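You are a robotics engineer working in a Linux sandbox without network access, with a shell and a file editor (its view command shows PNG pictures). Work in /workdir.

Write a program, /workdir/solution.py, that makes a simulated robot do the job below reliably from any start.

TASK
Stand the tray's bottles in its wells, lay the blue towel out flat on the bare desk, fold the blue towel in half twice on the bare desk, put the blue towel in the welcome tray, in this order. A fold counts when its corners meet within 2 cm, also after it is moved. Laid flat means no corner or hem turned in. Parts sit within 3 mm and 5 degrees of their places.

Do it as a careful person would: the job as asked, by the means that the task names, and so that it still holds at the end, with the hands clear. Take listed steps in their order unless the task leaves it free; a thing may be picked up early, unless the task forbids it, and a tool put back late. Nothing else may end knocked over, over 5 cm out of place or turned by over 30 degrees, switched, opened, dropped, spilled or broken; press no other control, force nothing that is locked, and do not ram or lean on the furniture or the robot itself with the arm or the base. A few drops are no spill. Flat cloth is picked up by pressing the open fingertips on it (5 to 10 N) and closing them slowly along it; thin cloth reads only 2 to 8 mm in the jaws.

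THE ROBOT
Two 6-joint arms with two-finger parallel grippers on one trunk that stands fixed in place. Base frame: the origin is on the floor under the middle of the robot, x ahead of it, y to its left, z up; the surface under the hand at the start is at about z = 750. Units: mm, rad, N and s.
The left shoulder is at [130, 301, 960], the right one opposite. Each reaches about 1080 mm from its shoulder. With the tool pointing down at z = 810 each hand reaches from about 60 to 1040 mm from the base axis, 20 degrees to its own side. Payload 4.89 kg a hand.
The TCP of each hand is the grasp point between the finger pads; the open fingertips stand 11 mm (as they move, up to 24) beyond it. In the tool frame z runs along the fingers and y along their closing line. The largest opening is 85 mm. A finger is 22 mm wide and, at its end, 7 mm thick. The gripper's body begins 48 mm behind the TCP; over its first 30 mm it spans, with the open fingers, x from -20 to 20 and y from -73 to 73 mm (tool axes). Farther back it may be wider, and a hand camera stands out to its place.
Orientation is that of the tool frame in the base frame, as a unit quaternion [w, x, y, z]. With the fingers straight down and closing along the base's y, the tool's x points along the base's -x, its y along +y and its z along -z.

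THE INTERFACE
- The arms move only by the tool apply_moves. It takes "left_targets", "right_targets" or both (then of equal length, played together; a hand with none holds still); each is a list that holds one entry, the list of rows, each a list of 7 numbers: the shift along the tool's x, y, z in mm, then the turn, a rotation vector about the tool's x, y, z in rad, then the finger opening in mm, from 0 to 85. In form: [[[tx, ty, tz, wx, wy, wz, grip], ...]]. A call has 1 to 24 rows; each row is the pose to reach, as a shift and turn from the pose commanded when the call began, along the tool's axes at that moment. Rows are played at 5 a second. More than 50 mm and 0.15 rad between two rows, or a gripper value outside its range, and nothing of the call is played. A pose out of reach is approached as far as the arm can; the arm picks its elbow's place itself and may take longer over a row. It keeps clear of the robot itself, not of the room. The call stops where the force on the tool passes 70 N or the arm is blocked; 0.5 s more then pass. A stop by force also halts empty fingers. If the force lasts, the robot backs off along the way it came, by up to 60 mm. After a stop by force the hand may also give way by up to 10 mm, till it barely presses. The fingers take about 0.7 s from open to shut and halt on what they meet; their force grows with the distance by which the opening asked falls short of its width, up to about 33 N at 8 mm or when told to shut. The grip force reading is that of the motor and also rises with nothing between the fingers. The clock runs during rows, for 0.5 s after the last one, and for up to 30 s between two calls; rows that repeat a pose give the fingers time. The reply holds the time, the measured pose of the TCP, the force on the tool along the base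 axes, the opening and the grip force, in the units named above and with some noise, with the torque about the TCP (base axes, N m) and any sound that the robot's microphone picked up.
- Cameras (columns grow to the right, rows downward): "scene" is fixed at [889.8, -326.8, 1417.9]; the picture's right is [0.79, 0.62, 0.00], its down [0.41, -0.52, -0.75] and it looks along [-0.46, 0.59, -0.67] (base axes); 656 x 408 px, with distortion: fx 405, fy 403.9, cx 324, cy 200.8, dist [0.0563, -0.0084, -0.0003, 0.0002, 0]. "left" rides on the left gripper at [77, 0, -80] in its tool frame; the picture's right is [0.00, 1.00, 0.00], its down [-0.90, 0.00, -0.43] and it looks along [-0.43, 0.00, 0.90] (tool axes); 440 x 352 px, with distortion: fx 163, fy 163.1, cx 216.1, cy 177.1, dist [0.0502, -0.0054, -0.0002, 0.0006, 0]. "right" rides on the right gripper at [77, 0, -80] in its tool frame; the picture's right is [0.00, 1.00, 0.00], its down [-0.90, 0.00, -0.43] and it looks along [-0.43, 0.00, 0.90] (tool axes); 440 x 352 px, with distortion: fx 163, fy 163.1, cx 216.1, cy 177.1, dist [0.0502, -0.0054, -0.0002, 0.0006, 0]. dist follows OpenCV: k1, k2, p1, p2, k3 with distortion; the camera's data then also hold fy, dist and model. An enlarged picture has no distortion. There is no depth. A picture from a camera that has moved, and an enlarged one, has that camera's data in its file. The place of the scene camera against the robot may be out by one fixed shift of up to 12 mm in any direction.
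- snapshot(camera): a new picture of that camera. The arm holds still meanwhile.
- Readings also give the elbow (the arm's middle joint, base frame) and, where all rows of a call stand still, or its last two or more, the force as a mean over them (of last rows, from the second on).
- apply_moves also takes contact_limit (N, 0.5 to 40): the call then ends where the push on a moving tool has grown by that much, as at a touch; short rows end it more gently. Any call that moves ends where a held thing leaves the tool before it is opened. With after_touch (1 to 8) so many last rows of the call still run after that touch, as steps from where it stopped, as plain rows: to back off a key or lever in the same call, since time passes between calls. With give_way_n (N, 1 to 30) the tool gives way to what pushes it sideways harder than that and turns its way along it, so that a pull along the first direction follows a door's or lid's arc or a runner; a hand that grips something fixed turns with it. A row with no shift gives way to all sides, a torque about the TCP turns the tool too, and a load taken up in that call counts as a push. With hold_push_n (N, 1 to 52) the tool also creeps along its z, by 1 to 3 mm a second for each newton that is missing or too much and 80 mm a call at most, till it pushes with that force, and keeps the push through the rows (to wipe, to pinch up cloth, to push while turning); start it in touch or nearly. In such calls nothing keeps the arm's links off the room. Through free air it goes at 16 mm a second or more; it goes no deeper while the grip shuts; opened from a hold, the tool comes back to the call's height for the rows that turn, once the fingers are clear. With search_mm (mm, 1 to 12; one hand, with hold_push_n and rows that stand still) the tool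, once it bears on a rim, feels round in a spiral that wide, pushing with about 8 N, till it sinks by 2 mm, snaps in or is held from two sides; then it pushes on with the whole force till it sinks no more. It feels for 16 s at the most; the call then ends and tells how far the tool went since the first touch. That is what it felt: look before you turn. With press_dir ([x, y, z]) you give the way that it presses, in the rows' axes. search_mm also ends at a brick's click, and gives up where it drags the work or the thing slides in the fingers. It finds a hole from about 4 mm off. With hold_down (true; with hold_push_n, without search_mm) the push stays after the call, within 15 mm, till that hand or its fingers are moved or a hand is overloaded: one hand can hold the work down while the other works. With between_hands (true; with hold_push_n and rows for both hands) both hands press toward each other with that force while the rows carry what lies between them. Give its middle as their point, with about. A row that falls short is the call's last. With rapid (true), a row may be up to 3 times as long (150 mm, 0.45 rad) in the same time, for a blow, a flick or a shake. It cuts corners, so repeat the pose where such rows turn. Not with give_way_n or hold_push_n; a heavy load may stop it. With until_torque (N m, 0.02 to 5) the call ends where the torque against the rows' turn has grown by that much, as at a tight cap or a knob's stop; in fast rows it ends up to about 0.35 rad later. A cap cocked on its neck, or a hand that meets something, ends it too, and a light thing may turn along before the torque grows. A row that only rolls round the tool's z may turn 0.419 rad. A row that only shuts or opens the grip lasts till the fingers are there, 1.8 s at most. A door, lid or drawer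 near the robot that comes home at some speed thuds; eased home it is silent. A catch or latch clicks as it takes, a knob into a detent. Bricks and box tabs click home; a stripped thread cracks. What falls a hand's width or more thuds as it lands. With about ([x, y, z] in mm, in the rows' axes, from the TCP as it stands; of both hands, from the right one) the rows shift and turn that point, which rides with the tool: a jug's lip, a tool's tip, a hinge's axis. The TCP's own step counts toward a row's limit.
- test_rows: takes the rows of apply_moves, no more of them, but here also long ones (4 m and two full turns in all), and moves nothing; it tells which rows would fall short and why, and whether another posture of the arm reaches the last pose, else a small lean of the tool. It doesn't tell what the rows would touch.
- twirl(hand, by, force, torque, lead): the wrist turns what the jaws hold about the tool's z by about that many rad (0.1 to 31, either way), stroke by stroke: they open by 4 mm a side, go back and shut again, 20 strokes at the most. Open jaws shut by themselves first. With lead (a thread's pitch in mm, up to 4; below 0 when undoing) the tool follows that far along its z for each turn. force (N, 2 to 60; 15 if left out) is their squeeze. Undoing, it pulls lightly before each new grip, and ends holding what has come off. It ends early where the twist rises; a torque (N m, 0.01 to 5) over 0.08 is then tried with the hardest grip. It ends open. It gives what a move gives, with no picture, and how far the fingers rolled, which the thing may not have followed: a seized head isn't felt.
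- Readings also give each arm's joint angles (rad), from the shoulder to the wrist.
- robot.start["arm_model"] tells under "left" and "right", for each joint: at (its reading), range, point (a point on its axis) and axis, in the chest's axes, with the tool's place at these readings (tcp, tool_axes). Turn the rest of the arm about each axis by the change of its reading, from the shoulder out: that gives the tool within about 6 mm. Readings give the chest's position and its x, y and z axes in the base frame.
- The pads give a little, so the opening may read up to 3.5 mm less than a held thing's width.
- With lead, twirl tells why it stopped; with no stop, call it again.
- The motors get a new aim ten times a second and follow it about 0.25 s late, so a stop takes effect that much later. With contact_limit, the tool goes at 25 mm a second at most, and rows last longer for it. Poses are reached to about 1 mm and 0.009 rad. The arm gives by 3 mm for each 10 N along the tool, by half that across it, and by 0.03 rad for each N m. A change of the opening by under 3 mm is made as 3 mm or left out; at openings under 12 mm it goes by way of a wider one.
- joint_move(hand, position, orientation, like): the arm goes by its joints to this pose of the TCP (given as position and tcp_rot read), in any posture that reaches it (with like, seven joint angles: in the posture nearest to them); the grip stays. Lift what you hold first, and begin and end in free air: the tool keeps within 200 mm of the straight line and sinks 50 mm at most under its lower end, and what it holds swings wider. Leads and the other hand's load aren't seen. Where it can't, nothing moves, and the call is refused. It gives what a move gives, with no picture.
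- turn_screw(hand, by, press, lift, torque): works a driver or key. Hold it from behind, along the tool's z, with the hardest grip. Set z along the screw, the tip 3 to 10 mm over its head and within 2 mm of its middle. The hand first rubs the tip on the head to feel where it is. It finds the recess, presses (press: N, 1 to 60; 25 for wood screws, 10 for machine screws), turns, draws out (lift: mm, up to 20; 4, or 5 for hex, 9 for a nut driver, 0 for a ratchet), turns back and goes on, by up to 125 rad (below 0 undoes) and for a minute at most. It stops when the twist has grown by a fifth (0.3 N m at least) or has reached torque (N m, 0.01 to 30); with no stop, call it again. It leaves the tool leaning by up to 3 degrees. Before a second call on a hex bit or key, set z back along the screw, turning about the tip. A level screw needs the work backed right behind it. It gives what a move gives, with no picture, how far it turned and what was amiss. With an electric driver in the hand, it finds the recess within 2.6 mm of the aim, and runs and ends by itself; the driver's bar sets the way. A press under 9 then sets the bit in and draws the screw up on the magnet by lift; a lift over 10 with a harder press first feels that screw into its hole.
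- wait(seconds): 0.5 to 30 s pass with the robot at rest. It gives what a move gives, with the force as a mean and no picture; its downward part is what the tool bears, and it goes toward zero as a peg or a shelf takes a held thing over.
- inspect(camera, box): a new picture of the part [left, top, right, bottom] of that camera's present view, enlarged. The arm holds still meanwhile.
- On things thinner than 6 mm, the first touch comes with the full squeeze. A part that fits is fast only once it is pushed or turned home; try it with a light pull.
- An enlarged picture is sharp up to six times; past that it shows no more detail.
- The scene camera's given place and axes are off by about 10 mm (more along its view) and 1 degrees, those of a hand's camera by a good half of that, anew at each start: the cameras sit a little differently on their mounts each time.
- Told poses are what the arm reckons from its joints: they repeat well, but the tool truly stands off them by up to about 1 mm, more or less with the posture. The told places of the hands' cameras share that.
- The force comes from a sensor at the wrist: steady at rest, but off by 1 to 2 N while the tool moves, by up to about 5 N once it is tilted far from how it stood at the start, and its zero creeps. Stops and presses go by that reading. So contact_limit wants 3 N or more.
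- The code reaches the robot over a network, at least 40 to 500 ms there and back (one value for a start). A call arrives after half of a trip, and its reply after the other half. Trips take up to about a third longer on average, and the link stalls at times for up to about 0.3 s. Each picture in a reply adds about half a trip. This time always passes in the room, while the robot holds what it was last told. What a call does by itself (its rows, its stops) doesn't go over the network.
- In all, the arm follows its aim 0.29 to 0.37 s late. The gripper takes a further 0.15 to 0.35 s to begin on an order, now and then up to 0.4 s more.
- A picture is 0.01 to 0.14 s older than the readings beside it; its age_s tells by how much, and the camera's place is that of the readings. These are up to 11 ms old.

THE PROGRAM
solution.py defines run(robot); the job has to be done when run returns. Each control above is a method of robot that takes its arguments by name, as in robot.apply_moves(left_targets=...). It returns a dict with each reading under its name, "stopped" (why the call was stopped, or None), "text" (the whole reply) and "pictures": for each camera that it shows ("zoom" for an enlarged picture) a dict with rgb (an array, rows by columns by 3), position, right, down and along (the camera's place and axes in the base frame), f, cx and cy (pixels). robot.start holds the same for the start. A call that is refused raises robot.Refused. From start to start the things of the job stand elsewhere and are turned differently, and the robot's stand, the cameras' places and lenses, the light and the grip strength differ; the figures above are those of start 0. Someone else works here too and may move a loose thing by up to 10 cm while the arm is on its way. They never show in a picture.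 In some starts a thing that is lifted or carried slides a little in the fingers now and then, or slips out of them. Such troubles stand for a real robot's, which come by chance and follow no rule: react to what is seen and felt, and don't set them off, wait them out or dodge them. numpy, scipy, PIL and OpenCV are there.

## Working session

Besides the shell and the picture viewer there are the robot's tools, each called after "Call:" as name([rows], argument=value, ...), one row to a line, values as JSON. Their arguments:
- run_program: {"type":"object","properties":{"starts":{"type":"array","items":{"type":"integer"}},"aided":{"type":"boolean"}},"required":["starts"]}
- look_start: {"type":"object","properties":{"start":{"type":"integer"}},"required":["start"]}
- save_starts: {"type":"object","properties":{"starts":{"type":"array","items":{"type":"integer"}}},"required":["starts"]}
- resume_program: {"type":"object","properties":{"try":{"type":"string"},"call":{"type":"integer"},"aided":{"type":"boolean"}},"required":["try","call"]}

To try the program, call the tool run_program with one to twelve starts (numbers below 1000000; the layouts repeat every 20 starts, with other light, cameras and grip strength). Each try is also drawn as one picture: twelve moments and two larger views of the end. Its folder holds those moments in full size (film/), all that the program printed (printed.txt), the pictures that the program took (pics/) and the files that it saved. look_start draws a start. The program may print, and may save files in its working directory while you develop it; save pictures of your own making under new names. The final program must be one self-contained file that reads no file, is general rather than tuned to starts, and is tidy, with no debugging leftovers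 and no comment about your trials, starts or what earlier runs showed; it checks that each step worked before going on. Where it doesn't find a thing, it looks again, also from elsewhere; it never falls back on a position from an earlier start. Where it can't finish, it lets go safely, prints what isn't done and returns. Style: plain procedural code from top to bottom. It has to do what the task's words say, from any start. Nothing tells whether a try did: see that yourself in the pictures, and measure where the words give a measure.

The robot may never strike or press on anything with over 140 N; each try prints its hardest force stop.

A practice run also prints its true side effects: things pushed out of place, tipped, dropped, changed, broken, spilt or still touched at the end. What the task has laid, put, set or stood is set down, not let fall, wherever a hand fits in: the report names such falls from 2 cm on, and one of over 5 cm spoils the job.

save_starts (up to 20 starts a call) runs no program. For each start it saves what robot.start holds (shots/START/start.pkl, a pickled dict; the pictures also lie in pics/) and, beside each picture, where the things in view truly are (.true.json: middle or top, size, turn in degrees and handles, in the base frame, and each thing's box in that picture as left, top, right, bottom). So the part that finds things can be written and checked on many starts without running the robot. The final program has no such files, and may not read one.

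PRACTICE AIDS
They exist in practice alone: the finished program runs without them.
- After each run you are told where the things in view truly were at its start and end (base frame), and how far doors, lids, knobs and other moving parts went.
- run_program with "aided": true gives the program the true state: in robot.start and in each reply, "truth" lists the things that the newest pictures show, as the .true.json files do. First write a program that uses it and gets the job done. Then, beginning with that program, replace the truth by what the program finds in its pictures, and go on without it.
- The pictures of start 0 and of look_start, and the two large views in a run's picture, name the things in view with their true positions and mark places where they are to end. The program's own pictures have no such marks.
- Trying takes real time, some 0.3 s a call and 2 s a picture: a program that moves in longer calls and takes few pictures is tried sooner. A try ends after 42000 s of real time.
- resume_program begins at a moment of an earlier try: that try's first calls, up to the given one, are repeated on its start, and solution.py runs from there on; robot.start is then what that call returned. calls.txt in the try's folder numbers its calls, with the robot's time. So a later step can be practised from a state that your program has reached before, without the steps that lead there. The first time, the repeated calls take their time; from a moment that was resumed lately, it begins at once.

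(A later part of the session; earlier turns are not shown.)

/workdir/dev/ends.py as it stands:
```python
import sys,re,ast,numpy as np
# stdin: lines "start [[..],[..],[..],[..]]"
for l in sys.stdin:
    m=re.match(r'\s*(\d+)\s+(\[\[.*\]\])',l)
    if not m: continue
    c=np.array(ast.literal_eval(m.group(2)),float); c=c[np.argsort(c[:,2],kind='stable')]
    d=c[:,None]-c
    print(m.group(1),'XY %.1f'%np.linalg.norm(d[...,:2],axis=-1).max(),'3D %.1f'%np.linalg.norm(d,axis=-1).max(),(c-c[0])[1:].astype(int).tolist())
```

View /workdir/runs/110_start707/film.png

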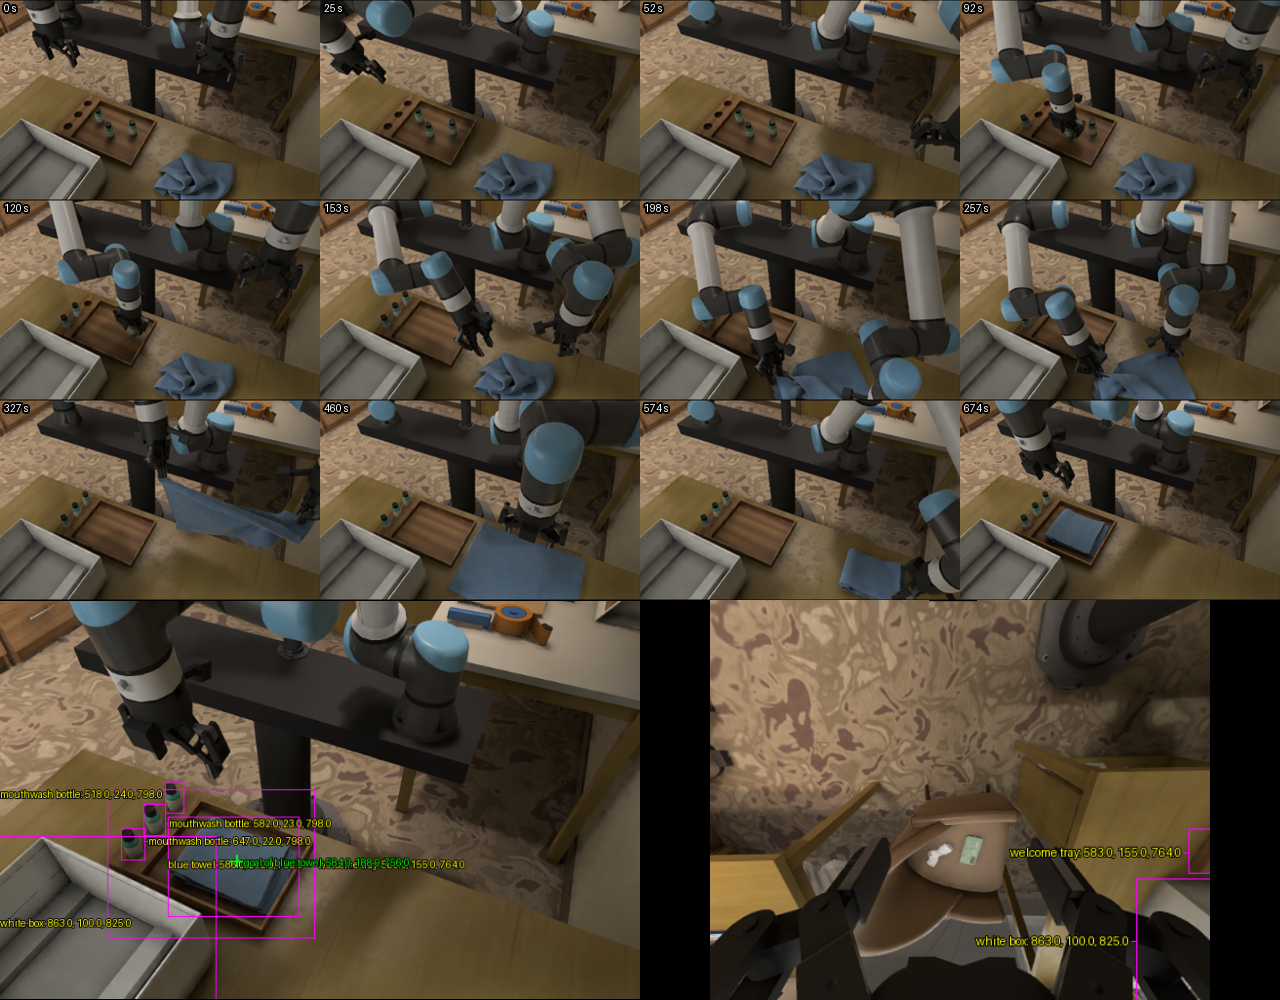

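View /workdir/runs/110_start709/film.png

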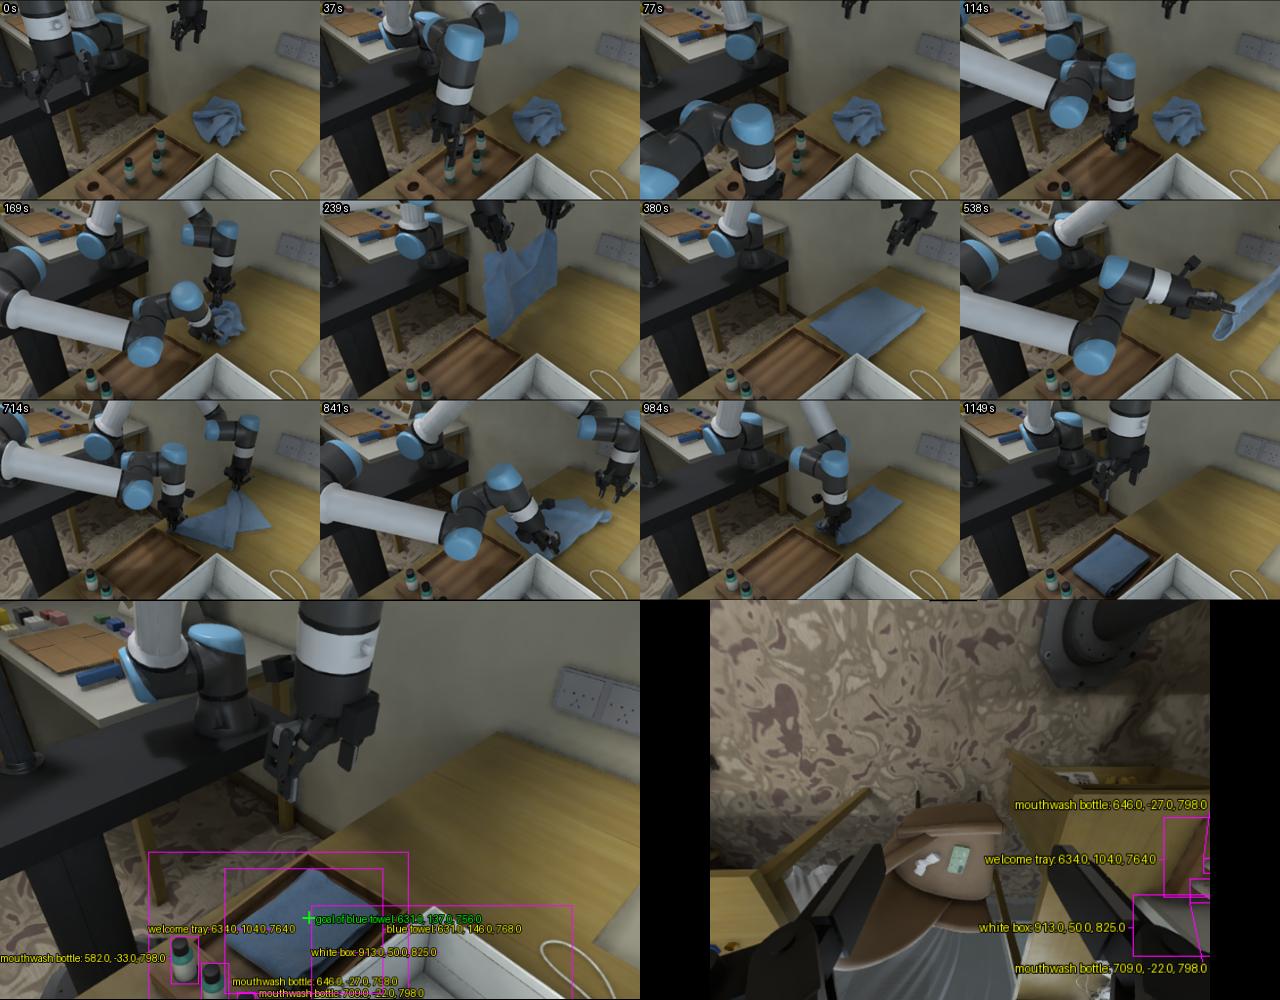

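```bash
cd /workdir && python3 - <<'EOF'
import glob,cv2,numpy as np
T=[]
for d in sorted(glob.glob('runs/110_start*')):
    im=cv2.resize(cv2.imread(sorted(glob.glob(d+'/pics/*_zoom.png'))[-1]),(420,336))
    cv2.putText(im,d[-3:],(5,25),0,0.8,(255,0,255),2); T.append(im)
cv2.imwrite('view/a.png',np.vstack([np.hstack(T[i:i+4]) for i in range(0,12,4)]))
EOF
for s in 701 707 709 712; do echo == $s; grep -i "left the tool" runs/110_start$s/calls.txt | cut -c1-200; done; head -3 runs/110_start701/calls.txt | cut -c1-200; for r in 097 101 104 105 108 109 110; do [ -f dev/ends_$r.txt ] && echo $r $(wc -l < dev/ends_$r.txt) $(python3 dev/ends.py < dev/ends_$r.txt | awk '$3<=20' | wc -l); done
```

```text
== 701
== 707
== 709
== 712
1 1.6 s apply_moves
2 3.6 s apply_moves
3 3.9 s inspect
097 12 12
104 12 11
105 12 11
108 12 11
109 11 10
110 12 12
```

View /workdir/view/a.png

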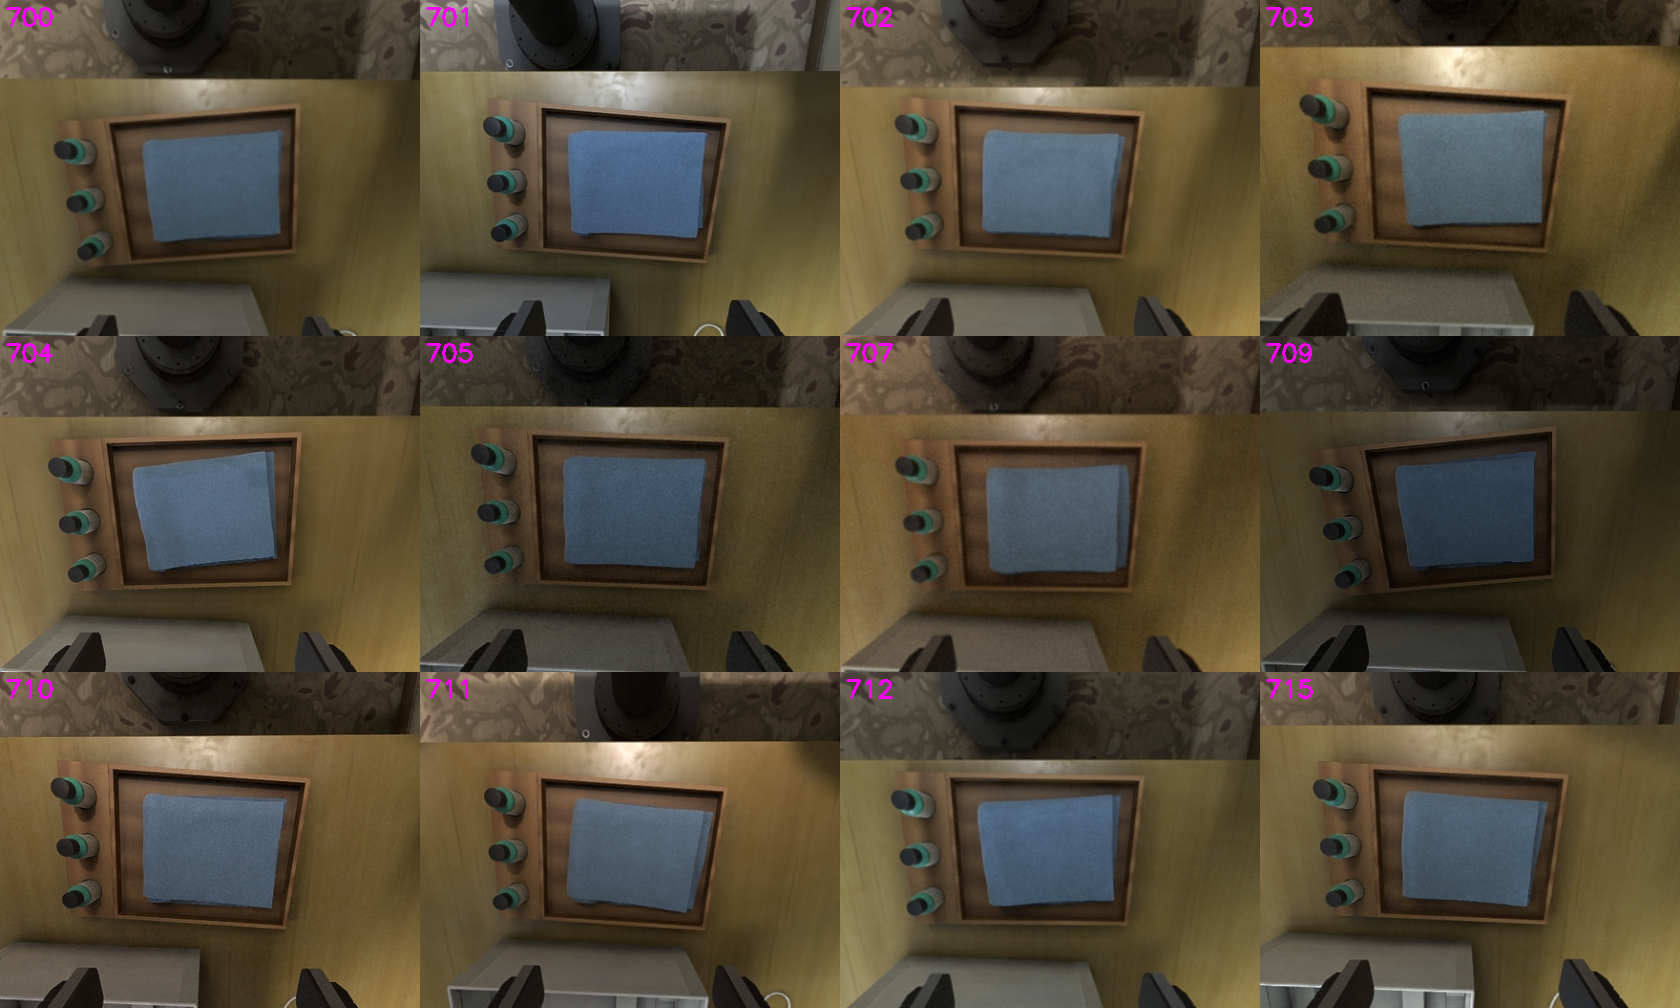

